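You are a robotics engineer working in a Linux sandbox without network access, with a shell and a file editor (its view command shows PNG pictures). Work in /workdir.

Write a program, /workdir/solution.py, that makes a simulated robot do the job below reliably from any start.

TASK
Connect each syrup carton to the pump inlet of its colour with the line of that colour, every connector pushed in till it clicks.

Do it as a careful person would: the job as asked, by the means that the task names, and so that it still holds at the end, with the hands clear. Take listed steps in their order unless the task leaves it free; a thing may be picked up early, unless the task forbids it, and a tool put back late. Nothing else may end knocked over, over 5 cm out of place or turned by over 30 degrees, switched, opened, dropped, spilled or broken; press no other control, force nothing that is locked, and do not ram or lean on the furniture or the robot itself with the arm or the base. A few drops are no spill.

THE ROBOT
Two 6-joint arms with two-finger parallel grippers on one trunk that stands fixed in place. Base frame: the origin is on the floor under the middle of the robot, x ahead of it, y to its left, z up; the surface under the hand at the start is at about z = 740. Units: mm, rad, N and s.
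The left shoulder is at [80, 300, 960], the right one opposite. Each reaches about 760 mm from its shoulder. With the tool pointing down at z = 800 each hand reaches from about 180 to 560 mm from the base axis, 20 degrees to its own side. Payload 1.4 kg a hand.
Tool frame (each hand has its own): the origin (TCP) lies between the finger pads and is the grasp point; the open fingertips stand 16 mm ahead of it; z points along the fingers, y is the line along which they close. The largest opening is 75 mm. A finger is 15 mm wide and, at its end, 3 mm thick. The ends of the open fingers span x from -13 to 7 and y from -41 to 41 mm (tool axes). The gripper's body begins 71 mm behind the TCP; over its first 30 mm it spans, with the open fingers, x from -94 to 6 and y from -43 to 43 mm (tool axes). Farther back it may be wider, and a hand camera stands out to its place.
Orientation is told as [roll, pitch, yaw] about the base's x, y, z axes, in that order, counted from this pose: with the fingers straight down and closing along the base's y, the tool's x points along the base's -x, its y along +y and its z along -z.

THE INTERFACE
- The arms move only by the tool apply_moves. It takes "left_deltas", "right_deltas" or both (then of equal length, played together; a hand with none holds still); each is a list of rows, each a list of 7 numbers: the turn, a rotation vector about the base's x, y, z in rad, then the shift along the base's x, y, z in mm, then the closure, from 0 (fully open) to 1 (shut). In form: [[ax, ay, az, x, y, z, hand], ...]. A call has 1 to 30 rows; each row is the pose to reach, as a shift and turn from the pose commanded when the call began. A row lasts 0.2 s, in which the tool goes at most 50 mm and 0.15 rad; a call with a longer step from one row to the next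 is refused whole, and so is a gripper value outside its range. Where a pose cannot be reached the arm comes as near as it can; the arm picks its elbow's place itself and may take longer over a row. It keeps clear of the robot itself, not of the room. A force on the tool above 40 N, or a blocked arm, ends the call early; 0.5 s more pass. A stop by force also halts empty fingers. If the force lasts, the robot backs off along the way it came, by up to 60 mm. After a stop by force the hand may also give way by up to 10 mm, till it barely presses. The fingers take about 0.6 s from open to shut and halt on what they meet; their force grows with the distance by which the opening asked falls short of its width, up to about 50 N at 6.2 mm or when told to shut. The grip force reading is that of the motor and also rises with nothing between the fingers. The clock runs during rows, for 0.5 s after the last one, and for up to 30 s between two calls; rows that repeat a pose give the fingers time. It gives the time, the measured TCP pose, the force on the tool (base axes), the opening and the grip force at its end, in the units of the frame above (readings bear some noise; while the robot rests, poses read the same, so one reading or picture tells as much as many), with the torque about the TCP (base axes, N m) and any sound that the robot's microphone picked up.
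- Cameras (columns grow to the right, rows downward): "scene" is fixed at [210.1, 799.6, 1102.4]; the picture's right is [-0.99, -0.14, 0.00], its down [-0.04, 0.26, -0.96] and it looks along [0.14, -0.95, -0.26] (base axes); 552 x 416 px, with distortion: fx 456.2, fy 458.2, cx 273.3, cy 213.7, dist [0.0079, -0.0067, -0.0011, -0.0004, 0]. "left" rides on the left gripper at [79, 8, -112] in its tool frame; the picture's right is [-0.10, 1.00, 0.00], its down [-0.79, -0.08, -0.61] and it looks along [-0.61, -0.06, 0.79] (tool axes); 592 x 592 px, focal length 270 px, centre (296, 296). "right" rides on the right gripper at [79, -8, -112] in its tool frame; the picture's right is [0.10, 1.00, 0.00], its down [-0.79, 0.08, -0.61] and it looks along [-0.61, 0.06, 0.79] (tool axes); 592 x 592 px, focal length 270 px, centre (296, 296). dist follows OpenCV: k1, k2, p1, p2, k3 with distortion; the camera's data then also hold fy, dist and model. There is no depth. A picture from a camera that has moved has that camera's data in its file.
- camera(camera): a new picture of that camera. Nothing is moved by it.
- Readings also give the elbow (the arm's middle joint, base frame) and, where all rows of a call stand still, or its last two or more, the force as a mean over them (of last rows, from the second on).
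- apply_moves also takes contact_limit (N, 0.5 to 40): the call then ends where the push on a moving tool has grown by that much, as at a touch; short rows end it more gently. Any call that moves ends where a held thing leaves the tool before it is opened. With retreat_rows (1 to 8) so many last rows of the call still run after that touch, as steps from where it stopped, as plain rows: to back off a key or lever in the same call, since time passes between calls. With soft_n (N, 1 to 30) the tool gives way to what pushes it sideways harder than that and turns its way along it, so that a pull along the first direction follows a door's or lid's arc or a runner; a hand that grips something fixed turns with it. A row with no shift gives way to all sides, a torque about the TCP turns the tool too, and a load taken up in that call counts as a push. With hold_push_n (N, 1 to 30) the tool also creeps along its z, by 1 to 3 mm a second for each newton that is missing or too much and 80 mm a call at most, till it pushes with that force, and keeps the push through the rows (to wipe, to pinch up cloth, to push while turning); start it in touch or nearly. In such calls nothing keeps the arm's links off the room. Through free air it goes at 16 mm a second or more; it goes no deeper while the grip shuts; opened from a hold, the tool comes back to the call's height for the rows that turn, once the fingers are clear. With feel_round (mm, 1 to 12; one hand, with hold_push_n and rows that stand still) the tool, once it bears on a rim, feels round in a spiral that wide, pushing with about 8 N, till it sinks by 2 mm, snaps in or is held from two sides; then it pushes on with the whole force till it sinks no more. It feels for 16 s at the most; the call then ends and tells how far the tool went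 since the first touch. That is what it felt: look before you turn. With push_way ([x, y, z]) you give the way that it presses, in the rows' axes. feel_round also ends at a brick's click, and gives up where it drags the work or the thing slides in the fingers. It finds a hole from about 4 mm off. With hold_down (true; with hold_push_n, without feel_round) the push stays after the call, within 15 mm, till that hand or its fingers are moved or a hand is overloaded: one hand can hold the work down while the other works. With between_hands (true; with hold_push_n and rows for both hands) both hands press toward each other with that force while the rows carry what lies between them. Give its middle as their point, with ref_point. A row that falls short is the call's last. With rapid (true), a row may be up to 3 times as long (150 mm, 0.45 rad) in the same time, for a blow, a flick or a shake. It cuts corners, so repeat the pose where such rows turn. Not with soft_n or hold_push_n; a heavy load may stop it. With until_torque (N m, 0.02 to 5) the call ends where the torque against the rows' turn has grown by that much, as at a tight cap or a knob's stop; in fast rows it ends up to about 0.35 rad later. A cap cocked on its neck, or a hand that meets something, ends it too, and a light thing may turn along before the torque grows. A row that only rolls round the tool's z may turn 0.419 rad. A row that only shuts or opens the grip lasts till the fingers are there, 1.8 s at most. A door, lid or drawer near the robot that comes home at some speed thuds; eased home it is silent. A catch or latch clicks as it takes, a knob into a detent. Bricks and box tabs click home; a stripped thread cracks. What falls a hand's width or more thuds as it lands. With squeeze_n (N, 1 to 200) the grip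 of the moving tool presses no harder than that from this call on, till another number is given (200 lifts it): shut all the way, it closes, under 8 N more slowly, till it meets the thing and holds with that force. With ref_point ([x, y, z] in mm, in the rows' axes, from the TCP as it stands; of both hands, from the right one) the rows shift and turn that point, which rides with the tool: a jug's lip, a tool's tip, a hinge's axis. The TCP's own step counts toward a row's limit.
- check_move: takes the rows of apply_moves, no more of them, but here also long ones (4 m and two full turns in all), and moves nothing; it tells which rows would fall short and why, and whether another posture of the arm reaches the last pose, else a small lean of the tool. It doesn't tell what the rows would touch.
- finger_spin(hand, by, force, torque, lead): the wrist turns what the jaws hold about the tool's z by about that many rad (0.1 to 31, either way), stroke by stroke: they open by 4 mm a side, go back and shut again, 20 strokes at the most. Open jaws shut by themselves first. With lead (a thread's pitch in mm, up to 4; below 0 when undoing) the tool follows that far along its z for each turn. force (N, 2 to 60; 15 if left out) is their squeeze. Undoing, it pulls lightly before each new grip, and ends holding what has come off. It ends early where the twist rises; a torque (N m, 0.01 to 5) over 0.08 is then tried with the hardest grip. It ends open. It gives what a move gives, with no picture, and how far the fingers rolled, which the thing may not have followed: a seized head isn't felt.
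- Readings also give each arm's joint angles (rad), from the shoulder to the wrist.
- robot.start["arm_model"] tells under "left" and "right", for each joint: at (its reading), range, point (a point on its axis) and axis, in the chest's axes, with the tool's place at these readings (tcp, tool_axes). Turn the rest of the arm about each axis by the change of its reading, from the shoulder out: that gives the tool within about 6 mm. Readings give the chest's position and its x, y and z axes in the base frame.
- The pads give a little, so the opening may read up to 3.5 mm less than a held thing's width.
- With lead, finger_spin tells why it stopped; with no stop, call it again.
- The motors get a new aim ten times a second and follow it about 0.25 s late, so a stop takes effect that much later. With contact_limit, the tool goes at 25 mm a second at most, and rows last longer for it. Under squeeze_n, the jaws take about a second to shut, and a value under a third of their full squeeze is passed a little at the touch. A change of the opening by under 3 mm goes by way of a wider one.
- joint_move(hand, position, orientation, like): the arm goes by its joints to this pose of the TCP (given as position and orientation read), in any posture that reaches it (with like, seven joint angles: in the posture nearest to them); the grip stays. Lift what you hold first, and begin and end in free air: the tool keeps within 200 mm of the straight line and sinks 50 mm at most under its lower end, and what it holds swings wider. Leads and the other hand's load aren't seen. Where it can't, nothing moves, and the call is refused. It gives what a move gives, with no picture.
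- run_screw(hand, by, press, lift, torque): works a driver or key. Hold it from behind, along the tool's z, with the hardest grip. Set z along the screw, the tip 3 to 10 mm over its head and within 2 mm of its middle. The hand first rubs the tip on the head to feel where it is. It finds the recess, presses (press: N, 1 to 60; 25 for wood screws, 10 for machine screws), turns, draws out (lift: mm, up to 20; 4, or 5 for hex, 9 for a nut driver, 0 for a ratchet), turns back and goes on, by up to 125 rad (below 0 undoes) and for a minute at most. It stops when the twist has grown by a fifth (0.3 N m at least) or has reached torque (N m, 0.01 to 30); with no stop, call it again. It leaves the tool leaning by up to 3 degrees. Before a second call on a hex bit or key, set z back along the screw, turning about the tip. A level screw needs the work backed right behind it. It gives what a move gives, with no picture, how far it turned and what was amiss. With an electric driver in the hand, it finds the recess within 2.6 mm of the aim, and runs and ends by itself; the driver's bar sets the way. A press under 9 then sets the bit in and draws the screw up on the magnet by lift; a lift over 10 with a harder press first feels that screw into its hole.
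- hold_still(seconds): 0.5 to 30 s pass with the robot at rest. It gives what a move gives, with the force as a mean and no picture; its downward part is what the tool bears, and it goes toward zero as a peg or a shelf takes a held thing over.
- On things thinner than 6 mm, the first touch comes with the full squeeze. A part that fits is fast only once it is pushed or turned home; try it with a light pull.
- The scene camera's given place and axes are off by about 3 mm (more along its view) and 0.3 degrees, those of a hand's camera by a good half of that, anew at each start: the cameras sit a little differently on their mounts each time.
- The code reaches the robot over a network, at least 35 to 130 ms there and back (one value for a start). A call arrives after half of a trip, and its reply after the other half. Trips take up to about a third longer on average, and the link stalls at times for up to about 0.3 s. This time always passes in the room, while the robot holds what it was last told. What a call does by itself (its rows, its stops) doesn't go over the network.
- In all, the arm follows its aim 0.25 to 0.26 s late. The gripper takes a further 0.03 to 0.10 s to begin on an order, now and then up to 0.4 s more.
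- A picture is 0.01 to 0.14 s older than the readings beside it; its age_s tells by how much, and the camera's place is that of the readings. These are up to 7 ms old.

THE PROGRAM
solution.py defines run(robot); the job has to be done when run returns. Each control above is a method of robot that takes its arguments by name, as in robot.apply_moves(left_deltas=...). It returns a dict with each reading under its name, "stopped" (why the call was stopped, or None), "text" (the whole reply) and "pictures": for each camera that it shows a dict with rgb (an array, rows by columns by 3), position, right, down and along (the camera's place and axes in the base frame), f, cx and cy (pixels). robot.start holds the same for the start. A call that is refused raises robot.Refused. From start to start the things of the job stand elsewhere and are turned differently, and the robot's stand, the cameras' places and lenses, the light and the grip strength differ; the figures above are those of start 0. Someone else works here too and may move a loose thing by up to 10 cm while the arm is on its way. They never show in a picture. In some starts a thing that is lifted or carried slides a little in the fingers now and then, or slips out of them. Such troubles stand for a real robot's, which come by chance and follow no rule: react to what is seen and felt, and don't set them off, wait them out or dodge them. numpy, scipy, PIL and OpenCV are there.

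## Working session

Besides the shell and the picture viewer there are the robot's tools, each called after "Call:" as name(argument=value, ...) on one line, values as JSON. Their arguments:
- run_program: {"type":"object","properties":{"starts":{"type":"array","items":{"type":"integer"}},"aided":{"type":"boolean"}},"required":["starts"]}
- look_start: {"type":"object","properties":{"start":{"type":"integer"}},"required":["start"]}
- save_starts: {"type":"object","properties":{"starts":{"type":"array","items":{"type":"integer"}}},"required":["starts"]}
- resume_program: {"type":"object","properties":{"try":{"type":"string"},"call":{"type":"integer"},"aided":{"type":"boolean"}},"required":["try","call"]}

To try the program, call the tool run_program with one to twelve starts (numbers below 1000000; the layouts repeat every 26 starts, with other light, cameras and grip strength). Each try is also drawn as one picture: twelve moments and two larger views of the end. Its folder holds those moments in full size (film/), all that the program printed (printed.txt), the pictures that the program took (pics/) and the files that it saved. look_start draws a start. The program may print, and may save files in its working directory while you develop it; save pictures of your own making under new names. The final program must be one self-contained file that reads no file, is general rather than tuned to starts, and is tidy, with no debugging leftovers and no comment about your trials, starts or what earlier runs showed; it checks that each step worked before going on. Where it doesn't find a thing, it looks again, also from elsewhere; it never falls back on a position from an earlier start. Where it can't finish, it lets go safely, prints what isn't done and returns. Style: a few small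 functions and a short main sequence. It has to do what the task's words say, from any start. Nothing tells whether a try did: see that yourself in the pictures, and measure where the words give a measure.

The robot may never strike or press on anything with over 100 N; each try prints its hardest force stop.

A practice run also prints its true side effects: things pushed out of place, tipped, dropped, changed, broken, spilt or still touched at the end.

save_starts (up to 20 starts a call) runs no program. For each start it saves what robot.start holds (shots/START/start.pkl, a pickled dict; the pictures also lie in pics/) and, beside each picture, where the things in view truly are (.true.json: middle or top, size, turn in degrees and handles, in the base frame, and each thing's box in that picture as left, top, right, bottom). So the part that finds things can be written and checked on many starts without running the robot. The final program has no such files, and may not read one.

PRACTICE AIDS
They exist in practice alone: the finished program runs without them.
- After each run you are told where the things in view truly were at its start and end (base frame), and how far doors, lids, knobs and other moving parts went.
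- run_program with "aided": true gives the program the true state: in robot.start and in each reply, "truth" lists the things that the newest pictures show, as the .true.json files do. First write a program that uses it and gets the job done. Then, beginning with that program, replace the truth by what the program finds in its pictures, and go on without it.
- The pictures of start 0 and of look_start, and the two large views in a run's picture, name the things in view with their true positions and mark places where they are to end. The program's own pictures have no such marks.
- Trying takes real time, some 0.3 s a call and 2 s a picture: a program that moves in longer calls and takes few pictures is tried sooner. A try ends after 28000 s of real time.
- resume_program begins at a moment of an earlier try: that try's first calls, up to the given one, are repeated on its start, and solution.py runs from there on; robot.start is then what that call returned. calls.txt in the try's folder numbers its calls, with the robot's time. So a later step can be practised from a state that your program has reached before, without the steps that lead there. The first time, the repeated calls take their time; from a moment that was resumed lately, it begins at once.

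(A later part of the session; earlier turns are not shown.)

```bash
cd /workdir && cat dev/p2_arm.py dev/hook.py dev/tail.py
```

```text
# ---------------------------------------------------------------- the arms

TILT = np.radians(48)           # the hand leans forward: its body clears the cartons, its camera the counter
STIFFNESS = np.array([80, 80, 80, 10, 10, 10]) * 1e3    # of each joint, N mm per rad
FRICTION = np.array([9, 28, 20, 19, 19, 14]) * 1e-3     # by how much a moving joint trails its command, rad


class Setback(Exception):
    """A step did not work."""


def hand_axes(heading, tilt=TILT):
    return level(heading) @ turn([0, -tilt, 0]) @ DOWN


def read_pose(reply, side):
    axes = Rotation.from_euler('xyz', reply[side + '_orientation']).as_matrix() @ DOWN
    return Pose(reply[side + '_position'], axes)


def between(start, end, step=40.0, swing=0.12):
    """Evenly spaced poses after start, up to end."""
    twist = end - start
    count = int(max(1, np.ceil(np.linalg.norm(twist[:3]) / step), np.ceil(np.linalg.norm(twist[3:]) / swing)))
    return [start + twist * k / count for k in range(1, count + 1)]


class Arm:
    """One arm, moved and read in the frame of the map."""

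    def __init__(self, robot, side, world):
        self.robot, self.side, self.world = robot, side, world
        self.sign = 1 if side == 'left' else -1
        self.chain, self.reply = Chain(robot.start, side), robot.start
        self.aim = read_pose(robot.start, side)
        self.mount = self.aim.inverse() @ camera_pose(robot.start['pictures'][side])
        self.lag, self.way = np.array([-FRICTION, FRICTION]), np.zeros(6)
        self.closure, self.white, self.clicked = 0.0, None, False
        self.held, self.colour = None, None     # pose in the tool's axes and colour of the connector in the hand

    def reading(self, name):
        return np.array(self.reply[f'{self.side}_{name}'])

    @property
    def joints(self):
        return self.reading('joint angles')[JOINTS]

    def error(self, joints):
        return self.chain.faults(joints) @ self.world.mean[self.world.slot(self.side)]

    @property
    def pose(self):
        return self.chain.forward(self.joints)[0] + self.error(self.joints)

    def joints_for(self, pose, near=None):
        joints = self.joints if near is None else near
        for _ in range(3):
            joints = self.chain.solve(pose + -self.error(joints), joints)
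        return joints

    def room(self, pose):
        """How far, in rad, the joints stay from their stops at a pose; below zero if it is out of reach."""
        joints = self.chain.home
        for point in between(self.chain.tool, pose, 120, 0.4):
            joints = self.chain.solve(point, joints)
        joints = self.joints_for(pose, joints)
        if np.linalg.norm(self.chain.forward(joints)[0] + self.error(joints) - pose) > 1:
            return -1.0
        return min((joints - self.chain.limits[:, 0]).min(), (self.chain.limits[:, 1] - joints).min())

    def send(self, commands, **options):
        """Commands the joint angles row by row; gives False if the robot stopped early."""
        aims = []
        for joints in commands:
            aims += between(aims[-1] if aims else self.aim, self.chain.forward(joints)[0], 48, 0.145)
        for first in range(0, len(aims), 30):
            rows = [[*map(float, np.roll(aim - self.aim, 3)), self.closure] for aim in aims[first:first + 30]]
            self.reply = self.robot.apply_moves(**{self.side + '_deltas': rows}, **options)
            self.clicked |= bool(re.search(r'heard:.*(snap|click)', self.reply['text']))
            self.aim = read_pose(self.reply, self.side) if self.reply['stopped'] else aims[first:first + 30][-1]
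            if self.held and self.reading('opening') < 10:
                raise Setback(f'the {self.colour} connector slipped out of the {self.side} hand')
            if self.reply['stopped']:
                return False
        return True

    def trail(self, way):
        """By how much the joints trail their command while each moves that way, from -1 to 1."""
        return self.lag.mean(0) + way * (self.lag[1] - self.lag[0]) / 2

    def lean(self, force, point):
        """The change of command by which a point of the tool presses with that force."""
        tool, jacobian = self.chain.forward(self.joints)
        return jacobian.T @ np.r_[force, np.cross(tool.R @ point, force)] / STIFFNESS

    def follow(self, path, learn=True):
        """Leads the joints along a path, making up for their friction, and learns that friction."""
        commands, runs, last = [], np.zeros(6), self.joints
        for joints in path:
            step, last = joints - last, joints
            self.way = np.clip(self.way + step / 0.002, -1, 1)
            runs = np.where(runs * step < 0, step, runs + step)
            commands.append(joints + self.trail(self.way))
        arrived = self.send(commands + commands[-1:])
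        if arrived and learn:
            for joint in np.nonzero(np.abs(runs) > 0.012)[0]:
                self.lag[int(runs[joint] > 0), joint] += 0.6 * np.clip(last[joint] - self.joints[joint], -0.015, 0.015)
            self.lag = np.clip(self.lag, np.outer([-3, -0.7], FRICTION), np.outer([0.7, 3], FRICTION))
        return arrived

    def route(self, *poses, step=40.0):
        path, start = [self.joints], self.pose
        for pose in poses:
            for point in between(start, pose, step):
                path.append(self.joints_for(point, path[-1]))
            start = pose
        return path[1:]

    def go(self, *poses, step=40.0, learn=True):
        return self.follow(self.route(*poses, step=step), learn)

    def settle(self, pose, onward, tolerance):
        """Comes to rest in line with a pose, by short run-ups of all joints in the onward direction; gives the miss."""
        joints = self.joints_for(pose)
        run_up = 0.02 * np.sign(self.joints_for(pose.shifted(onward), joints) - joints)
        path = self.route(pose)[:-1]
        for _ in range(4):
            self.follow(path + [joints - run_up, joints - run_up, joints - run_up / 2, joints])
            log('   settle', dg(self.pose - pose))  #D
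            path, miss = [], np.linalg.norm(np.cross(self.pose.p - pose.p, onward))
            if miss < tolerance:
                break
        return miss

    def grip(self, opening):
        self.closure = float(np.clip(1 - opening / 75, 0, 1))
        self.reply = self.robot.apply_moves(**{self.side + '_deltas': [[0, 0, 0, 0, 0, 0, self.closure]] * 2})

    def look(self):
        """Takes a picture, improves the map with the ports in it, and gives it as a View."""
        picture = self.robot.camera(camera=self.side)['pictures'][self.side]
        tool, joints = self.chain.forward(self.joints)[0], self.joints
        view = View(picture, self.pose @ self.mount, self.white)
        if self.white is None:
            self.white = view.white
        view.discs = find_discs(view, self.world.face())
        view.pose = self.world.observe(self.side, self.chain.faults(joints), tool, self.mount, view.discs)
        view.tool = view.pose @ self.mount.inverse()
        seen(self, view, picture)  #D
        return view


# ---- dev hooks
import pickle, time
np.set_printoptions(precision=1,suppress=True,linewidth=220)
LOG=[]; OUT=open('dev.txt','w')
def log(*a): print(f'[{Rec.n}]',*a,file=OUT,flush=True)
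class Rec:
    n=0
    def __init__(s,robot):
        s.robot=robot; s.start=robot.start; s.Refused=robot.Refused; s.truth=robot.start.get('truth'); LOG.append((0,'start',{},{k:v for k,v in robot.start.items() if k!='pictures'}))
    def __getattr__(s,name):
        def call(**kw):
            Rec.n+=1
            r=getattr(s.robot,name)(**kw)
            if r.get('truth'): s.truth=r['truth']
            LOG.append((Rec.n,name,kw,{k:v for k,v in r.items() if k!='pictures'}))
            extra=[l for l in r['text'].split('\n') if not l.startswith(('t:','left_','right_','chest','left joints','right joints','truth','stops so far','stopped in'))]
            if name!='camera' and name!='check_move' and (extra or r['stopped']): log('  >>',name,r['stopped'],extra)
            return r
        return call
def dump(): pickle.dump(LOG,open('log.pkl','wb'))
def dg(t): return np.r_[t[:3],np.degrees(t[3:])]
def state(arm): return f"t={arm.reply['t']:.0f} p={arm.pose.p} F={arm.reading('contact_force')} op={arm.reading('opening')}"
def tru(robot,name): return [(t['centre'],t['yaw']-90,t['tilt']) for t in (robot.truth or []) if t['name']==name]
def _mod():
    import sys,types; m=types.ModuleType(Pose.__module__); m.__dict__.update(globals()); sys.modules[Pose.__module__]=m
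def save(name,arms,**more):
    _mod(); rb=arms[0].robot
    for a in arms: a.robot=None; a.reply={k:v for k,v in a.reply.items() if k!='pictures'}
    pickle.dump(dict(n=Rec.n,arms=arms,**more),open(name+'.pkl','wb')); log('saved',name)
    for a in arms: a.robot=rb
def load(path,robot):
    _mod(); d=pickle.load(open(path,'rb'))
    for a in d['arms']: a.robot=robot
    return d
VIEWS=[]
def seen(arm,view,picture):
    VIEWS.append(dict(n=Rec.n,side=arm.side,rgb=picture['rgb'],f=picture['f'],cx=picture['cx'],cy=picture['cy'],p=view.pose.p,R=view.pose.R,tp=view.tool.p,tR=view.tool.R,white=view.white,truth=arm.robot.truth,opening=float(arm.reading('opening')),face=arm.world.face(),held=None if getattr(arm,'held',None) is None else (arm.held.p,arm.held.R),colour=getattr(arm,'colour',None)))
    cv2.imwrite(f'v{Rec.n:03d}.jpg',picture['rgb'][...,::-1],[1,92]) if False else None
_dump=dump
def dump():
    _dump()
    for v in VIEWS: v['rgb']=cv2.imencode('.png',v['rgb'])[1]
    pickle.dump(VIEWS,open('views.pkl','wb'))
def rewind(run,state,call,robot):
    d=load(f'/workdir/runs/{run}/{state}.pkl',robot); L=pickle.load(open(f'/workdir/runs/{run}/log.pkl','rb'))
    for a in d['arms']:
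        s=a.side; a.aim=read_pose(L[0][3],s)
        for n,name,kw,r in L[1:call+1]:
            if name=='apply_moves' and s+'_deltas' in kw:
                a.aim=read_pose(r,s) if r['stopped'] else a.aim+np.roll(np.array(kw[s+'_deltas'][-1][:6]),3); a.closure=kw[s+'_deltas'][-1][6]
            if name=='apply_moves': a.reply=r
    return d['arms']
_run=run
def run(robot):
    try: _run(robot)
    except Exception:
        import traceback; log(traceback.format_exc()); raise
    finally: dump()
```

```bash
cd /workdir && cat dev/p1_see.py
```

```text
"""Connects each syrup carton to the pump inlet of its colour with the line of that colour."""
import re

import cv2
import numpy as np
from scipy.optimize import least_squares
from scipy.spatial.transform import Rotation

# Sizes of the things, in mm.
TABLE = 740.0
PORT_Z = TABLE + 50
DISC = 21.0                     # radius of the coloured disc round a port
HOLE = 5.0                      # radius of its mouth
FLAT = 8.5                      # half width of a connector's octagonal body
HALF = 15.0                     # half length of that body
TIP = 26.0                      # from the body's middle to the end of the metal tip
TAIL = 27.0                     # from the body's middle to the end of the hose ferrule

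# Hue range, least saturation, and RGB weights that set the colour off from card and counter.
COLOURS = {
    'red': ((-14, 10), 0.45, (1.0, -1.85, 0.85)),
    'orange': ((12, 29.5), 0.5, (1.0, -1.5, 0.5)),
    'yellow': ((42, 62), 0.5, (-1.1, 2.1, -1.0)),
    'green': ((85, 145), 0.3, (-1.0, 1.0, 0.0)),
}
PORTS = [(colour, owner) for owner in ('pump', 'carton') for colour in COLOURS]
DOWN = np.diag([-1.0, 1.0, -1.0])
UP = np.array([0.0, 0.0, 1.0])
NEUTRAL = np.eye(3)
ANGLES = np.arange(48) * np.pi / 24
CORNERS = np.array([[x, np.cos(a), np.sin(a)] for x in (-1, 1) for a in (np.arange(8) + 0.5) * np.pi / 4])
BODY = CORNERS * [HALF, FLAT * 1.08, FLAT * 1.08]
FERRULE = CORNERS * [(TAIL - HALF) / 2 + 3, 6.2, 6.2] - [(TAIL + HALF) / 2 + 3, 0, 0]
NOSE = CORNERS * [(TIP - HALF) / 2, 5.0, 5.0] + [(TIP + HALF) / 2, 0, 0]


# ---------------------------------------------------------------- geometry

def turn(vector):
    return Rotation.from_rotvec(vector).as_matrix()


def rotvec(matrix):
    return Rotation.from_matrix(matrix).as_rotvec()


def level(heading):
    return turn(UP * heading)


def wrap(angle):
    return (angle + np.pi) % (2 * np.pi) - np.pi


class Pose:
    """A place p and axes R."""

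    def __init__(self, p, R):
        self.p, self.R = np.array(p, float), np.array(R, float)

    def __matmul__(self, other):
        return Pose(self.p + self.R @ other.p, self.R @ other.R)

    def __sub__(self, other):
        return np.r_[self.p - other.p, rotvec(self.R @ other.R.T)]

    def __add__(self, twist):
        return Pose(self.p + twist[:3], turn(twist[3:]) @ self.R)

    def inverse(self):
        return Pose(-self.R.T @ self.p, self.R.T)

    def shifted(self, shift):
        return Pose(self.p + shift, self.R)

    def points(self, local):
        return np.asarray(local) @ self.R.T + self.p

    @property
    def heading(self):
        """Direction of the x axis over the counter."""
        return np.arctan2(-self.R[0, 1], self.R[1, 1]) if abs(self.R[2, 0]) > 0.95 else np.arctan2(self.R[1, 0], self.R[0, 0])


def camera_pose(picture):
    axes = np.array([picture['right'], picture['down'], picture['along']]).T
    return Pose(picture['position'], Rotation.from_matrix(axes).as_matrix())


# ---------------------------------------------------------------- pictures

def hue_sat_value(rgb):
    hsv = cv2.cvtColor(np.asarray(rgb, np.float32).reshape(1, -1, 3), cv2.COLOR_RGB2HSV).reshape(np.shape(rgb))
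    return (hsv[..., 0] + 60) % 360 - 60, hsv[..., 1], hsv[..., 2]


def has_colour(rgb, colour):
    hue, sat, value = hue_sat_value(rgb)
    (low, high), least, _ = COLOURS[colour]
    if colour == 'orange':
        high = np.where(sat > 0.7, 38, high)
    return (hue > low) & (hue < high) & (sat > least) & (value > 0.08)


class View:
    """A hand camera's picture, white-balanced on the counter, and the place it was taken from."""

    def __init__(self, picture, pose, white=None):
        self.pose, self.f = pose, picture['f']
        self.centre = np.array([picture['cx'], picture['cy']]) - 0.5
        self.image = cv2.GaussianBlur(picture['rgb'].astype(np.float32), (0, 0), 0.6)
        self.white = self.counter_colour() if white is None else white
        self.image = (self.image / self.white).astype(np.float32)

    def counter_colour(self):
        rgb = self.at([370, 0, TABLE] + grid((6, 6, 0), (16, 41, 0)))
        rgb = rgb[(rgb.min(1) > 0.5 * rgb.max(1)) & (rgb.min(1) > 40) & (rgb.max(1) < 248)]
        if len(rgb) < 20:
            return np.full(3, 200.0)
        return np.median(rgb[rgb.sum(1) >= np.median(rgb.sum(1))], 0)

    def project(self, points):
        local = (np.asarray(points) - self.pose.p) @ self.pose.R
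        return local[..., :2] / np.maximum(local[..., 2:], 1) * self.f + self.centre

    def rays(self, pixels):
        """Sight lines in the camera's axes, scaled to unit depth."""
        pixels = np.asarray(pixels, float)
        return np.concatenate([(pixels - self.centre) / self.f, np.ones(pixels.shape[:-1] + (1,))], -1)

    def hit(self, pixels, point, normal):
        """Where the pixels' sight lines meet a plane."""
        rays = self.rays(pixels) @ self.pose.R.T
        return self.pose.p + rays * (((point - self.pose.p) @ normal) / (rays @ normal))[..., None]

    def depth(self, points):
        return (np.asarray(points) - self.pose.p) @ self.pose.R[:, 2]

    def sample(self, pixels):
        pixels = np.asarray(pixels, np.float32)
        rows = pixels.reshape(-1, pixels.shape[-2] if pixels.ndim > 2 else 1, 2)
        return cv2.remap(self.image, rows, None, cv2.INTER_LINEAR).reshape(pixels.shape[:-1] + (3,))

    def at(self, points):
        return self.sample(self.project(points))

    def edges(self, pixels, normals, reach, colour):
        """Where the colour ends along each outward normal: the pixels, which were found, and what lies beyond."""
        steps = np.arange(-reach - 3, reach + 3.01, 0.5)
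        rgb = self.sample(pixels[:, None] + normals[:, None] * steps[:, None])
        score, inside = rgb @ np.array(COLOURS[colour][2]), has_colour(rgb, colour)
        drop = score[:, 4:-8] + score[:, 5:-7] - score[:, 7:-5] - score[:, 8:-4]
        ends = inside[:, 1:-11] & ~inside[:, 12:]
        row, best = np.arange(len(pixels)), np.clip(np.argmax(drop * ends, 1), 2, drop.shape[1] - 3)
        near = np.maximum(np.stack([drop[row, best + k] for k in range(-2, 3)], 1), 0)
        found = ends[row, best] & (near[:, 2] >= 0.95 * near.max(1)) & (near[:, 2] > 0.02)
        weight = np.maximum(near - 0.5 * near[:, 2:3], 0) + 1e-9
        offset = steps[best + 6] + 0.5 * (weight @ np.arange(-2, 3)) / weight.sum(1)
        return pixels + normals * offset[:, None], found, rgb[row, best + 12]


def ring(port, radius):
    return port.points(np.stack([0 * ANGLES, np.cos(ANGLES), np.sin(ANGLES)], 1) * np.reshape(radius, (-1, 1)))


def hole_candidates(view, face):
    """Points on the plane x = face that look like a colourless spot in a coloured ring."""
    y, z = np.meshgrid(np.arange(-560, 560, 1.0), np.arange(PORT_Z - 60, PORT_Z + 60, 1.0))
    points = np.stack([np.full_like(y, face), y, z], -1)
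    flat = view.at(points)
    chroma = flat.max(2) - flat.min(2)
    core, soft = cv2.GaussianBlur(chroma, (0, 0), 1.2), cv2.GaussianBlur(chroma, (0, 0), 1.8)
    shifts = np.round(11 * np.stack([np.sin(ANGLES[::4]), np.cos(ANGLES[::4])], 1)).astype(int)
    around = np.sort([np.roll(soft, tuple(shift), (0, 1)) for shift in shifts], 0)[2]
    score = (around - core) / (around + 0.05)
    return points[(score == cv2.dilate(score, np.ones((15, 15)))) & (score > 0.25) & (around > 0.1)]


def fit_disc(view, port, colour, reach=8):
    """Fits an ellipse to a port's disc; gives the sight lines to its middle and rim, or None if it is partly hidden."""
    def radius(shape, angle):
        return shape[2] + shape[3] * np.cos(2 * angle) + shape[4] * np.sin(2 * angle)

    def misfit(shape):
        offset = rim - shape[:2]
        return np.r_[np.hypot(*offset.T) - radius(shape, np.arctan2(offset[:, 1], offset[:, 0])),
                     0.3 * shape[3:], 0.05 * shape[:2]]

    shape = np.array([0, 0, DISC, 0, 0.0])
    for search, tolerance in ((reach, 0.8), (3, 0.3)):
        middle = Pose(port.points([0, *shape[:2]]), port.R)
        pixels = view.project(ring(middle, radius(shape, ANGLES)))
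        normals = view.project(ring(middle, radius(shape, ANGLES) + 1)) - pixels
        scale = np.linalg.norm(normals, axis=1)
        pixels, found, beyond = view.edges(pixels, normals / scale[:, None], max(2, round(search * scale.mean())), colour)
        found &= beyond.max(1) > 0.17
        if found.sum() < 36:
            return None
        rim = port.inverse().points(view.hit(pixels[found], port.p, port.R[:, 0]))[:, 1:]
        shape = least_squares(misfit, shape, loss='cauchy', f_scale=tolerance).x
    good = np.abs(misfit(shape)[:-4]) * scale.mean() < 0.6
    if good.sum() < 45 or not 14 < shape[2] < 30 or np.hypot(*shape[3:]) > 0.2 * shape[2]:
        return None
    middle = port.points([0, *shape[:2]])
    owner = 'pump' if np.median(hue_sat_value(beyond[found])[1]) < 0.25 else 'carton'
    return {'key': (colour, owner), 'middle': view.rays(view.project(middle)), 'rim': view.rays(pixels[found][good]),
            'place': view.pose.p + (middle - view.pose.p) * DISC / shape[2], 'offset': np.hypot(*shape[:2])}


def find_discs(view, face):
    """The free ports in a picture, at most one for each colour and owner."""
    discs = {}
    for point in hole_candidates(view, face):
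        port = Pose(point, NEUTRAL)
        around, hole = view.at(ring(port, 11)), view.at(point)
        for colour in COLOURS:
            if has_colour(around, colour).mean() < 0.65 or hole.max() > 0.9 * np.median(around.max(1)):
                continue
            disc = fit_disc(view, port, colour)
            if disc and disc['offset'] < 2.5 and len(disc['rim']) > len(discs.get(disc['key'], {'rim': []})['rim']):
                discs[disc['key']] = disc
    return list(discs.values())


def grid(steps, counts):
    """All combinations of up to so many steps to either side."""
    axes = [np.arange(-count, count + 1) * step for step, count in zip(steps, counts)]
    return np.stack(np.meshgrid(*axes), -1).reshape(-1, len(axes))


def find_hole(view, port, colour):
    """The port shifted along its face to where its mouth is seen close by, or None."""
    shifts = grid((0, 0.25, 0.25), (0, 24, 24)) @ port.R.T
    inner, outer = (view.at(ring(port, HOLE + step)[::2] + shifts[:, None]) for step in (-1.0, 1.0))
    contrast = np.ptp(outer, axis=2) - np.ptp(inner, axis=2)
    best = np.argmax(np.sqrt(np.maximum(contrast, 0)).mean(1))
    found = port.shifted(shifts[best])
    around, within = view.at(ring(found, HOLE + 2)), view.at(ring(found, HOLE - 2.5))
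    clear = has_colour(around, colour) & (np.ptp(within, axis=1) < 0.4 * np.ptp(around, axis=1))
    return found if clear.mean() > 0.65 else None


def outline(view, connector):
    """Points on the visible outline of a connector's body, in its own axes, and their normals in the picture."""
    pixels = view.project(connector.points(BODY))
    hull = cv2.convexHull(pixels.astype(np.float32), returnPoints=False)[:, 0]
    points, normals = [], []
    for a, b in zip(hull, np.roll(hull, -1)):
        side = pixels[b] - pixels[a]
        length = np.linalg.norm(side)
        shares = np.arange(0.5, min(12, int(length / 2.5))) / max(1, min(12, int(length / 2.5)))
        points += [BODY[a] + (BODY[b] - BODY[a]) * (0.1 + 0.8 * share) for share in shares]
        normals += [np.array([side[1], -side[0]]) / (length + 1e-9)] * len(shares)
    if not points:
        return np.zeros((0, 3)), np.zeros((0, 2))
    nearer = FERRULE if (view.pose.p - connector.p) @ connector.R[:, 0] < 0 else NOSE
    cover = cv2.convexHull(view.project(connector.points(nearer)).astype(np.float32))
    clear = [cv2.pointPolygonTest(cover, (float(u), float(v)), False) < 0 for u, v in view.project(connector.points(points))]
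    return np.array(points)[clear], np.array(normals)[clear]


def fit_connector(views, colour, guess, spread, reaches=(5, 2.5, 1.5), darkest=0.0):
    """Fits a connector's pose to its outline; spread is the guess's doubt along and about its own axes.

    Gives the pose and the share of the outline that agrees with it."""
    def moved(change):
        return guess @ Pose(change[:3], turn(change[3:]))

    def misfit(change):
        pose = moved(change)
        return np.concatenate([((view.project(pose.points(points)) - pixels) * normals).sum(1) / 0.7
                               for view, points, pixels, normals in seen])

    def cost(change):
        error = misfit(change)
        return np.r_[np.sign(error) * soft * np.sqrt(np.log1p((error / soft) ** 2)), change / spread]

    change = np.zeros(6)
    for reach in reaches:
        pose, seen, total = moved(change), [], 0
        for view in views:
            points, normals = outline(view, pose)
            if len(points):
                search = max(2, round(reach * view.f / max(view.depth(pose.p), 40)))
                pixels, found, beyond = view.edges(view.project(pose.points(points)), normals, search, colour)
                found &= beyond.max(1) > darkest
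                seen.append((view, points[found], pixels[found], normals[found]))
                total += len(points)
        if sum(len(part[1]) for part in seen) < 8:
            return pose, 0.0
        soft = max(0.8, 0.6 * reach)
        change = least_squares(cost, change, x_scale=spread).x
    return moved(change), (np.abs(misfit(change)) < 1.5).sum() / total


def octagon(x, radius, faces):
    """Points along some sides of a connector's cross-section at x, and their outward normals."""
    normals = np.array([[[0, np.sin(k * np.pi / 4), np.cos(k * np.pi / 4)]] * 5 for k in faces])
    along = np.cross(normals, [1, 0, 0]) * np.linspace(-0.33, 0.33, 5)[:, None]
    return [x, 0, 0] + radius * (normals + along), normals


def fit_held(view, guess):
    """Finds the connector between the fingers, seen from behind; gives its pose and how clear its edges are."""
    points, normals = map(np.vstack, zip(octagon(0, FLAT - 0.2, range(8)), octagon(2 * HALF, FLAT - 0.2, range(-1, 2)),
                                         octagon(HALF - TAIL, 4.1, range(-2, 3))))
    probes = np.stack([points - 0.45 * normals, points + 0.45 * normals])
    rear, best = guess @ Pose([-HALF, 0, 0], NEUTRAL), np.zeros(3)
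    for steps, counts in (((0.5, 0.5, 0.035), (7, 16, 6)), ((0.15, 0.15, 0.008), (4, 4, 5))):
        changes = best + grid(steps, counts)        # sideways, up, nose down
        shifts = np.pad(changes[:, :2], ((0, 0), (1, 0)))[:, None, None, None]
        places = rear.points(np.einsum('cij,wskj->cwski', turn(changes[:, 2:] * [0, 1, 0]), probes) + shifts)
        light = np.log(view.at(places.reshape(len(changes), -1, 3)) + 0.06).reshape(places.shape)
        clarity = np.tanh(2 * np.linalg.norm(np.median(light[:, 0] - light[:, 1], 2), axis=2)).mean(1)
        winner = np.argmax(clarity - 0.02 * np.linalg.norm(changes / [3, 2, 0.05], axis=1))
        best = changes[winner]
    return rear @ Pose([0, *best[:2]], turn([0, best[2], 0])) @ Pose([HALF, 0, 0], NEUTRAL), clarity[winner]


def hose_behind(view, connector, colour):
    """How much more a hose shows behind the ferrule than ahead of the tip, from -1 to 1."""
    def share(sign):
        spots = [[[sign * x, y, 0] for y in (-3, 0, 3)] for x in (TAIL + 3, TAIL + 6, TAIL + 9)]
        return has_colour(view.at(connector.points(spots)), colour).any(1).mean()
    return share(-1) - share(1)


def shape_score(view, connector, colour):
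    """How well a connector so placed explains the colour's patch."""
    points, normals = outline(view, connector)
    if len(points) < 4:
        return 0.0
    pixels, margin = view.project(connector.points(points)), 2.5 * view.f / view.depth(connector.p)
    inner, outer = view.sample(pixels - normals * margin), view.sample(pixels + normals * margin)
    ferrule = view.at(connector.points([[-HALF - 7, 0, 3], [-HALF - 9, 0, 3]]))
    return (has_colour(inner, colour).mean() - has_colour(outer, colour).mean()
            - 0.1 * has_colour(ferrule, colour).mean() + 0.15 * hose_behind(view, connector, colour))


def find_connectors(view, colour, face):
    """The connectors of a colour that lie on the counter short of x = face, as (pose, quality)."""
    mask = cv2.morphologyEx(has_colour(view.image, colour).astype(np.uint8), cv2.MORPH_CLOSE, np.ones((3, 3)))
    width = cv2.GaussianBlur(cv2.distanceTransform(np.pad(mask, 1), cv2.DIST_L2, 5)[1:-1, 1:-1], (0, 0), 1.0)
    rows, columns = np.nonzero((width == cv2.dilate(width, np.ones((7, 7)))) & (width > 2.2))
    places = view.hit(np.stack([columns, rows], 1), UP * (TABLE + FLAT), UP)
    depths = view.depth(places)
    radii = width[rows, columns] * depths / view.f
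    found = []
    for k in np.argsort(-radii):
        if not (5 < radii[k] < 14 and 50 < depths[k] < 520 and 150 < places[k, 0] < face - 5):
            continue
        if any(np.linalg.norm(places[k] - pose.p) < 16 for pose, _ in found):
            continue
        guesses = [Pose(places[k], level(a)) @ Pose([along, 0, 0], NEUTRAL) for a in ANGLES[::2] for along in (-5, 0, 5)]
        guess = max(guesses, key=lambda pose: shape_score(view, pose, colour))
        pose, quality = fit_connector([view], colour, guess, np.array([6, 6, 1.0, 0.1, 0.04, 0.3]))
        if hose_behind(view, pose, colour) < 0:
            pose = Pose(pose.p, pose.R @ level(np.pi))
        if quality > 0.5 and all(np.linalg.norm(pose.p - other.p) > 14 for other, _ in found):
            found.append((pose, quality))
    return found


# ---------------------------------------------------------------- arm model and map of the ports

JOINTS = [0, 1, 3, 4, 5, 6]
FAULTS = 21


class Chain:
    """An arm's kinematics, from the model that the robot gives."""

    def __init__(self, start, side):
        model, chest = start['arm_model'][side], np.array(start['chest position'])
        self.home = np.array(model['at'])[JOINTS]
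        self.limits = np.array(model['range'])[JOINTS]
        self.limits[2, 0] = 0.45    # keeps the elbow bent
        self.pivots = np.array(model['point'])[JOINTS] + chest
        axes = np.array(model['axis'])[JOINTS]
        self.axes = axes / np.linalg.norm(axes, axis=1)[:, None]
        self.tool = Pose(model['tcp'] + chest, Rotation.from_matrix(np.array(model['tool_axes']).T).as_matrix())

    def forward(self, joints):
        """The tool's pose and the Jacobian."""
        link, pivots, axes = Pose(np.zeros(3), NEUTRAL), [], []
        for pivot, axis, R in zip(self.pivots, self.axes, turn(self.axes * (joints - self.home)[:, None])):
            pivots.append(link.points(pivot))
            axes.append(link.R @ axis)
            link = link @ Pose(pivot - R @ pivot, R)
        tool = link @ self.tool
        return tool, np.vstack([np.cross(axes, tool.p - np.array(pivots)).T, np.transpose(axes)])

    def solve(self, pose, joints):
        for _ in range(40):
            tool, jacobian = self.forward(joints)
            step = np.linalg.lstsq(jacobian, pose - tool, rcond=None)[0]
            joints = joints + step / max(1.0, np.abs(step).max() / 0.3)
            if np.abs(step).max() < 1e-5:
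                break
        return joints

    def faults(self, joints):
        """How the tool is displaced by a typical amount of each fault: joint offsets, sag, base and camera mount."""
        tool, jacobian = self.forward(joints)
        zero, unit = np.zeros((3, 3)), np.eye(3)
        return np.hstack([0.035 * jacobian, (jacobian * jacobian[2] / 400 * 0.02)[:, 1:4],
                          7 * np.vstack([unit, zero]), 0.012 * np.vstack([np.cross(unit, tool.p - self.pivots[0]).T, unit]),
                          2 * np.vstack([tool.R, zero]), 0.004 * np.vstack([zero, tool.R])])


class Map:
    """A Kalman filter over both arms' faults and each port's x, y and heading."""

    JITTER = np.array([0.6, 0.6, 0.6, 0.003, 0.003, 0.003])

    def __init__(self):
        size = 2 * FAULTS + 3 * len(PORTS)
        self.mean, self.cov, self.sightings = np.zeros(size), np.eye(size), dict.fromkeys(PORTS, 0)
        self.plugged = set()
        for key in PORTS:
            self.loosen(key, 80)
        inlets = [self.slot(key).start for key in PORTS if key[1] == 'pump']
        self.cov[np.ix_(inlets, inlets)] = 80.0 ** 2 + 0.01 * np.eye(len(inlets))

    @staticmethod
    def slot(key):
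        if key in PORTS:
            return slice(2 * FAULTS + 3 * PORTS.index(key), 2 * FAULTS + 3 * PORTS.index(key) + 3)
        return slice(0, FAULTS) if key == 'left' else slice(FAULTS, 2 * FAULTS)

    def loosen(self, key, doubt):
        """Allows for a port having moved by about so many mm."""
        slot = self.slot(key)
        self.cov[slot], self.cov[:, slot] = 0, 0
        self.cov[slot, slot] = np.diag([doubt, doubt, 0.1 if key[1] == 'carton' else 1e-4]) ** 2

    def port(self, key, state=None):
        """A port's mouth, with its x axis pointing inward."""
        x, y, heading = (self.mean if state is None else state)[self.slot(key)]
        return Pose([x, y, PORT_Z], level(heading))

    def face(self):
        """The x of the pump's front."""
        return self.port(PORTS[0]).p[0] if any(self.sightings[key] for key in PORTS[:4]) else 505.0

    def middle(self):
        """The y of the pump's middle."""
        return np.mean([self.port(key).p[1] for key in PORTS[:4]])

    def place(self, key, port):
        """Notes where a carton's port has got to."""
        if key[1] == 'carton':
            self.loosen(key, 3)
            self.mean[self.slot(key)] = *port.p[:2], port.heading

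    def misfit(self, disc, camera, port):
        """The errors of a disc's middle and of its rim, in units of their noise."""
        local = camera.inverse() @ port
        middle, rim = disc['middle'], disc['rim']
        reach = local.p @ local.R[:, 0]
        spokes = rim * (reach / (rim @ local.R[:, 0]))[:, None] - middle * reach / (middle @ local.R[:, 0])
        return np.r_[(local.p[:2] / local.p[2] - middle[:2]) / 0.0012,
                     (np.linalg.norm(spokes, axis=1) - DISC) / local.p[2] / 0.003]

    def update(self, side, faults, tool, mount, discs):
        """Learns from the discs seen with the tool read at that pose; gives the camera's true pose."""
        for disc in discs:
            if not self.sightings[disc['key']]:
                inlet = disc['key'][1] == 'pump'
                if inlet and not any(self.sightings[key] for key in PORTS[:4]):
                    self.mean[[self.slot(key).start for key in PORTS[:4]]] = disc['place'][0]
                self.mean[self.slot(disc['key'])][inlet:2] = disc['place'][inlet:2]
            self.sightings[disc['key']] += 1
        size = len(self.mean)
        to_twist = np.zeros((6, size + 6))
        to_twist[:, self.slot(side)], to_twist[:, size:] = faults, np.diag(self.JITTER)
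        prior, weight = np.r_[self.mean, np.zeros(6)], np.eye(size + 6)
        weight[:size, :size] = np.linalg.inv(self.cov)
        state = prior.copy()
        for _ in range(4):
            normal, gradient = weight.copy(), weight @ (state - prior)
            for disc in discs:
                error, slope = self.linearise(disc, tool, mount, to_twist, state)
                normal += slope.T @ slope
                gradient += slope.T @ error
            state -= np.linalg.solve(normal, gradient)
        self.mean, self.cov = state[:size], np.linalg.inv(normal)[:size, :size]
        return (tool + to_twist @ state) @ mount

    def linearise(self, disc, tool, mount, to_twist, state):
        def error(values):
            return self.misfit(disc, (tool + values[:6]) @ mount, Pose([*values[6:8], PORT_Z], level(values[8])))

        lift = np.vstack([to_twist, np.eye(len(state))[self.slot(disc['key'])]])
        values = lift @ state
        base = error(values)
        return base, np.transpose([(error(values + step) - base) / 1e-4 for step in 1e-4 * np.eye(9)]) @ lift

    def surprise(self, disc, side, faults, tool, mount):
        """By how many standard deviations a disc is off its expected place in the picture."""
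        size = len(self.mean)
        to_twist = np.zeros((6, size))
        to_twist[:, self.slot(side)] = faults
        error, slope = self.linearise(disc, tool, mount, to_twist, self.mean)
        error, slope = np.r_[error[:2], error[2:].mean()], np.vstack([slope[:2], slope[2:].mean(0)])
        doubt = slope @ self.cov @ slope.T + np.diag([16.0, 16.0, 0.2])
        return np.sqrt(error @ np.linalg.solve(doubt, error))

    def observe(self, side, faults, tool, mount, discs):
        """Sorts out false discs and notices moved cartons, then updates."""
        kept, calibrated = [], np.trace(self.cov[self.slot(side), self.slot(side)]) < 18
        for disc in discs:
            key = disc['key']
            if key in self.plugged or abs(disc['place'][2] - PORT_Z) > (12 if calibrated else 45):
                continue
            if self.sightings[key] and self.surprise(disc, side, faults, tool, mount) > 4:
                if key[1] == 'pump':
                    continue
                self.sightings[key] = 0
                self.loosen(key, 80)
            kept.append(disc)
        return self.update(side, faults, tool, mount, kept)
```

```bash
cd /workdir && cat dev/t13.py dev/t11.py dev/vw.py dev/sum.sh; ls runs; nproc; free -g
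```

```text
import sys; sys.path.insert(0,'dev')
from t11 import *
for d in sorted(glob.glob(f'runs/{sys.argv[1]}*')):
    L=pickle.load(open(d+'/log.pkl','rb')); lines=open(d+'/dev.txt').read().split('\n'); print(d)
    for i,l in enumerate(lines):
        if '  hole [' in l:
            res=next(x for x in lines[i:] if 'MISS' in x or 'PLUGGED' in x or 'SETBACK' in x or x=='')
            m=re.search(r"\('(\w+)', '(\w+)'\)",res)
            if not m: continue
            key=m.groups(); j=lines.index(res); out=[]
            if len(sys.argv)>2 and int(l[1:l.index(']')]) not in map(int,sys.argv[2:]): continue
            for k,x in enumerate(lines[i:j]):
                if re.search('at face|push ',x) or 'settle' in x and 'settle' not in lines[i+k+1]:
                    n=int(x[1:x.index(']')]); t=true_tip(L,n,key)[0]; e=re.search(r'\[([-\d. ]+)\]',x[6:]).group(1).split(); w=x.split()
                    tag=w[2] if w[1]=='push' else w[1][0]
                    if tag in('s','a'): out.append(f"{tag}({t[0]:.0f},{t[1]:.1f},{t[2]:.1f}|{float(e[0]):.0f},{e[1]},{e[2]})")
                    elif tag!='0': out.append(f"{tag}{'B' if L[n][3]['stopped'] else ''}({t[0]:.0f}|{float(e[0]):.0f})")
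            print(l[:5],key[0][:3],key[1][:1],' '.join(out[:10]),'..'*(len(out)>10),res.split()[1][0])
import pickle,re,sys,glob,numpy as np
np.set_printoptions(precision=1,suppress=True,linewidth=200)
CART={'red':'cranb','green':'lime','orange':'orange s','yellow':'tonic'}
INL={'orange':-84,'yellow':-28,'red':28,'green':84}
def truth_at(L,n,pred):
    for k in list(range(n,-1,-1))+list(range(n,len(L))):
        T=[t for t in (L[k][3].get('truth') or []) if pred(t['name'])]
        if T: return T
def true_port(L,n,key):
    if key[1]=='carton':
        t=truth_at(L,n,lambda s:s.startswith(CART[key[0]]) and 'carton' in s)[0]; a=np.radians(t['yaw']+90)
        return np.array(t['centre'])-[70*np.cos(a),70*np.sin(a),30],a
    C=[truth_at(L,0,lambda s:s.startswith(c) and 'carton' in s)[0]['centre'] for c in CART.values()]
    P=[t['centre'] for l in L[-150:] for t in l[3].get('truth') or [] if t['name']==key[0]+' connector' and abs(t['centre'][2]-790)<1.5 and t['centre'][0] in (468,518) and abs(t['centre'][1]-np.mean(C,0)[1]-INL[key[0]])<12]
    if P: return np.array([P[-1][0]+14,P[-1][1],790]),0.
    return np.array([482 if np.mean(C,0)[0]<565 else 532,np.mean(C,0)[1]+INL[key[0]],790]),0.
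def true_tip(L,n,key):
    p,a=true_port(L,n,key)
    T=truth_at(L,n,lambda s:s==key[0]+' connector'); t=min(T,key=lambda t:np.linalg.norm(t['centre']-p))
    h=np.radians(t['yaw']-90); e=np.radians(t['tilt']-90)
    d=np.array(t['centre'])+26*np.array([np.cos(h)*np.cos(e),np.sin(h)*np.cos(e),np.sin(e)])-p
    return np.array([d[0]*np.cos(a)+d[1]*np.sin(a),-d[0]*np.sin(a)+d[1]*np.cos(a),d[2]]),round(np.degrees(h-a)),round(np.degrees(e)),p,round(np.degrees(a))
if __name__=='__main__':
  for d in sorted(glob.glob(f'runs/{sys.argv[1]}_*')):
    L=pickle.load(open(d+'/log.pkl','rb')); lines=open(d+'/dev.txt').read().split('\n'); print(d)
    for i,l in enumerate(lines):
        if 'at face' in l:
            n=int(l[1:l.index(']')]); res=next(x for x in lines[i:] if 'MISS' in x or 'PLUGGED' in x or 'SETBACK' in x or x=='')
            m=re.search(r"\('(\w+)', '(\w+)'\)",res)
            if not m: continue
            key=m.groups(); j=lines.index(res); laps=sum('laps' in x for x in lines[i:j])
            tip,h,e,p,a=true_tip(L,n,key); p2,a2=true_port(L,int(res[1:res.index(']')]),key)
            print(n,key[0][:3],key[1][:4],'est',l.split('face')[1].strip(),'true',tip,'h',h,'e',e,'port',p[:2].round(),a,'moved',(p2-p)[:2].round(),'laps',laps,res.split()[1])
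import pickle,sys,cv2,numpy as np
sys.path.insert(0,'/workdir/dev')
from PIL import Image
exec(open('/workdir/dev/p1_see.py').read())
np.set_printoptions(precision=1,suppress=True,linewidth=200)
def views(run):
    V=pickle.load(open(f'/workdir/runs/{run}/views.pkl','rb'))
    for v in V: v['rgb']=cv2.imdecode(v['rgb'],1)
    return {v['n']:v for v in V}
def mk(v): 
    w=View(v,Pose(v['p'],v['R']),v['white']); w.tool=Pose(v['tp'],v['tR']); return w
def sheet(ims,name,cols=4):
    ims=list(ims); 
    while len(ims)%cols: ims.append(ims[0]*0)
    Image.fromarray(np.vstack([np.hstack(ims[i:i+cols]) for i in range(0,len(ims),cols)])).save(f'/workdir/v/{name}.png')
def crop(v,c,r,k,pts=(),label=''):
    M=np.array([[k,0,-(c[0]-r)*k],[0,k,-(c[1]-r)*k]],float); im=cv2.warpAffine(v['rgb'],M,(int(2*r*k),int(2*r*k)),flags=cv2.INTER_CUBIC)
    for P,col in pts:
        for p in np.reshape(P,(-1,2)): cv2.circle(im,tuple(np.round(M@[p[0],p[1],1]).astype(int).tolist()),1,col,-1)
    cv2.putText(im,label,(3,14),0,.5,(255,255,255)); return im
#!/bin/bash
# short summary of runs: sum.sh 018
cd /workdir; for d in runs/$1_*; do echo "== $d plugged=$(grep -c PLUGGED $d/dev.txt) laps=$(grep -c ' laps' $d/dev.txt) fetch=$(grep -c '] fetch' $d/dev.txt) last=$(tail -1 $d/dev.txt | cut -c1-6)"; grep -E "MISS|SETBACK|Error|Setback|>>" $d/dev.txt | grep -v "None \['heard: snap'\]" | cut -c1-${2:-150} | head -${3:-8}; done
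003_start0
004_start0
004_start13
004_start19
004_start20
004_start3
004_start9
005_start0
006_start0
007_start0
008_start0
009_start0
010_start0
011_start0
012_start0
013_start0
014_start0
015_start0
016_start0
017_start0
018_start0
018_start1
018_start3
019_start0
019_start1
019_start19
2
               total        used        free      shared  buff/cache   available
Mem:               3           0           3           0           0           3
Swap:              0           0           0
```

```bash
cd /workdir && python3 dev/t13.py 019 2>&1 | cut -c1-260
```

```text
runs/019_start0
[77]  gre c s(-5,-0.5,4.8|-0,-0.2,-0.3) a(1,0.0,0.4|-0,0.7,-4.3) 12(3|4) 19(7|8) 22(11|12) 22(11|14)  P
[98]  ora c s(-8,2.0,2.5|-1,0.6,0.7) a(0,1.0,-2.0|1,-1.5,-3.3) 12(2|6) 19(6|9) 22(7|11) 25(9|12) 28(12|16)  P
[123] ora p s(-6,2.0,-0.9|-1,0.2,0.2) a(-0,0.5,-1.9|-1,-0.8,-0.8) 12(3|5) 19(7|8) 22(8|10) 25(10|11) 28(12|14)  P
[152] gre p s(-1,1.0,3.9|1,0.9,-0.1) a(2,0.0,-0.5|-2,0.5,-4.1) 12(4|2) 19(7|5) 22(8|7) 25(12|11)  P
[187] yel p s(-6,2.0,-1.0|0,0.1,-0.4) a(1,1.0,0.0|2,-0.8,-0.3) a(2,1.0,0.0|3,-1.2,-0.2) 12(6|10) 19(8|11) 22(13|15)  P
[216] yel c s(-7,0.0,1.0|1,-0.3,0.5) a(-0,0.5,0.0|2,0.7,-0.5) a(1,1.0,-1.5|4,0.3,-1.2) 12B(3|6) s(-4,0.0,-1.5|1,-0.7,-0.2) a(1,-0.5,-1.0|3,-0.5,-2.7) 12B(3|6) s(-6,0.5,5.5|-1,0.5,2.1) a(1,0.0,0.0|4,-0.3,-1.3) 12B(5|8) .. P
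[333] red p s(-6,-1.0,-2.5|0,1.,-1.5) a(-0,-3.5,0.5|-0,-1.4,0.9) 12(-0|3) s(-8,-2.0,-4.5|-1,0.4,-0.8) a(-0,-3.5,-2.5|-0,-1.1,-1.6) 12(-0|3) s(-7,-2.0,0.5|-1,0.6,-0.7) a(-0,-2.0,-0.5|-0,-0.2,0.8) 12(6|10) 19(8|11) .. P
[376] red c s(-10,-0.9,1.9|-2,-0.1,0.6) a(1,0.3,0.5|2,0.6,-0.7) a(2,0.4,0.5|3,1.,-2.2) 12B(3|6) s(-4,0.3,-1.5|0,1.,-1.3) a(2,0.4,-0.5|5,-1.6,-1.3) a(5,0.4,0.5|7,0.9,-1.3) 12B(6|8) s(-1,0.3,3.5|-0,0.5,0.3) a(2,0.4,0.0|4,0.4,-1.7) .. P
runs/019_start1
[76]  gre c s(-5,-1.5,0.0|0,0.9,-0.) a(2,0.7,0.0|1,0.8,-0.7) a(4,0.2,0.0|3,1.3,-1.1) 12(6|7) s(-2,-1.1,-1.0|-0,-0.6,0.7) a(-0,-1.6,-6.5|-1,0.7,-7.2) 12(-0|2) s(-6,-0.4,3.0|-0,1.2,0.8) a(1,-0.7,1.0|-0,0.9,0.5) 12(1|3) .. M
[120] gre c s(-5,-1.5,0.5|-0,-0.7,-0.) a(2,0.3,0.0|2,0.8,-0.4) a(3,0.2,0.0|3,1.,-0.2) 12(6|8) 19(6|17) 19(7|21) 22(6|22) 25(7|24) 28(8|25)  M
[155] gre c s(-7,-0.1,1.0|-0,-0.1,0.6) a(1,0.1,0.0|2,0.1,-0.7) a(3,-0.2,0.0|4,0.6,-1.1) 12B(4|5) s(-2,1.0,-1.0|1,1.1,0.6) a(-0,-0.4,-7.5|1,-0.1,-7.4) 12(-0|7) 19(-0|8) 22(7|15) 22(10|18) .. P
[182] ora c s(-7,0.0,1.5|-0,-0.6,-0.1) a(1,0.0,0.5|2,0.3,-1.6) a(2,0.0,0.0|3,0.7,-1.3) 12B(3|4) s(-3,1.0,1.9|1,1.1,1.9) a(1,0.0,-0.5|3,-0.1,-2.4) 12B(6|7) 19(7|11) 22(8|12) 25(12|16)  P
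[218] ora p s(-7,1.0,0.5|-0,-0.4,-0.6) a(1,1.0,0.5|1,0.2,-1.1) 12(3|5) 19(7|9) 22(8|11) 25(12|15)  P
[245] gre p s(-8,0.0,-0.5|1,0.6,0.) a(-0,-2.0,1.5|2,-1.,1.6) a(2,-1.0,0.5|4,1.1,-0.5) 12(6|10) 19(8|13) 22(12|17)  P
[276] yel p s(-10,1.0,1.5|1,-0.2,0.8) a(-3,1.0,0.5|2,0.4,-0.3) a(1,2.0,0.5|5,1.,-0.2) a(2,1.0,-0.5|7,0.4,-0.1) 12(4|11) s(-4,2.0,-1.5|-0,0.1,-0.) a(1,2.0,-1.5|6,0.9,-1.4) 12(6|13) 19(8|15) 22(13|20)  P
[349] yel c s(-11,-1.0,0.5|-0,-0.5,0.5) a(-2,-1.0,1.5|3,-0.1,1.2) a(1,0.0,-1.0|6,-0.5,-1.3) a(3,0.0,0.0|8,0.9,-0.5) 12(4|12) s(-3,0.0,-1.5|-0,-0.2,-0.4) a(-0,0.0,-7.5|5,0.2,-8.5) 12B(-1|5) s(-7,0.0,2.5|-0,0.3,-0.3) a(-0,1.0,2.5|5,-0.1,1.2) .. M
[400] yel c s(-13,0.0,0.0|-1,0.2,-0.7) a(-4,-1.0,1.0|2,-0.4,-0.4) a(1,0.0,0.0|7,1.,-0.7) a(2,0.0,0.0|8,-0.4,-0.7) 12(3|12) s(-3,-1.0,-2.0|-0,-0.7,-0.4) a(-0,-1.0,-6.5|5,0.,-7.6) 12B(-1|5) s(-6,-0.5,3.0|0,-0.2,-0.1) a(-0,-2.0,0.5|5,-0.8,-1.1) .. P
[442] red p s(-5,-2.0,0.0|-1,-0.3,-1.2) a(-0,-3.5,-0.5|-2,-0.1,-0.9) 12(-0|2) s(-6,-2.0,-2.0|-0,0.3,-0.7) a(-0,-3.5,-2.0|-1,-0.4,-2.5) 12(-0|2) s(-6,-1.0,2.0|0,0.8,-0.2) a(-1,-4.5,4.0|-2,-1.8,3.3) 12(-0|2) s(-6,-1.0,2.0|1,-0.2,0.1) .. P
[538] red c s(-13,0.2,-0.5|-2,0.1,-0.8) a(-4,-0.3,-1.5|-0,-0.1,-2.1) 12(-0|7) 19(-0|12) 19(-1|14) 22(-0|14) 25(-0|14) 28B(-1|13)  M
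[563] red c s(-11,-1.0,0.0|-0,-0.5,-0.2) a(-3,-1.0,-0.5|2,-0.9,-0.2) a(-0,-1.0,-0.5|6,-1.,-0.4) a(2,0.0,-0.5|8,-0.,0.2) 12(6|13) 19(8|15) 22(12|19)  P
runs/019_start19
[120] gre c s(-8,0.3,2.5|-1,0.5,0.7) a(-0,-2.3,1.5|2,-1.1,-0.7) a(1,-0.8,-0.5|4,0.4,-2.3) 12(4|9) 19(7|17) 19(8|19) 22(8|20) 25(12|24)  P
[144] ora c s(-6,0.9,-0.5|-0,0.6,-1.4) a(2,-0.5,0.0|1,-0.1,-1.1) a(4,-0.6,0.0|3,-0.4,-1.3) 12(7|9) 19(6|28) 19(8|33) 19(12|36)  P
[172] ora p s(-3,-0.5,-1.5|1,0.3,0.4) a(-1,0.0,-6.9|-3,0.1,-5.2) 12(-0|0) s(-5,0.0,-3.0|1,-0.7,-0.5) a(-1,0.0,-5.5|-3,0.,-4.5) 12(-0|-0) s(-6,-0.5,2.0|-0,0.1,0.6) a(1,0.0,-0.5|-1,0.2,1.) a(3,0.0,-0.5|1,0.3,1.3) 12(7|8) .. P
[208] gre p s(-7,-0.5,1.0|0,-0.6,0.1) a(1,0.5,0.0|3,1.4,0.) a(2,0.0,-0.5|4,0.2,-0.1) 12(7|11) 19(12|16)  P
[401] red c s(-9,-1.3,0.5|-0,-0.7,-0.4) a(-0,-1.1,1.5|2,-0.7,-0.3) a(2,-0.2,0.0|5,0.5,-1.2) a(3,-0.3,0.0|6,0.7,-1.2) 12(4|10) s(-2,-0.9,-0.5|-0,-0.3,-0.1) a(1,-0.1,-2.0|3,0.4,-4.1) 12(4|10) 19(5|21) 19(4|28) .. M
[426] red c s(-8,-0.0,1.5|0,0.2,0.1) a(-1,-0.0,0.5|0,0.6,-1.5) 12B(0|2) s(-8,0.5,-0.5|-0,1.4,0.6) a(1,-0.2,0.5|4,-0.5,-1.1) a(3,-0.9,-0.5|5,0.2,-1.6) 12B(4|8) s(-3,0.2,2.5|-1,0.3,-0.9) a(1,-0.2,0.0|4,-0.2,-1.2) 12B(2|4) .. M
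[493] red c s(-8,-0.2,1.0|1,-0.2,0.1) a(-1,-0.3,0.0|2,-0.7,-0.8) a(0,-0.7,-1.0|3,-0.6,-2.2) 12B(5|9) 19(6|12) 22(9|15) 25(10|18) 28(10|20)  M
```

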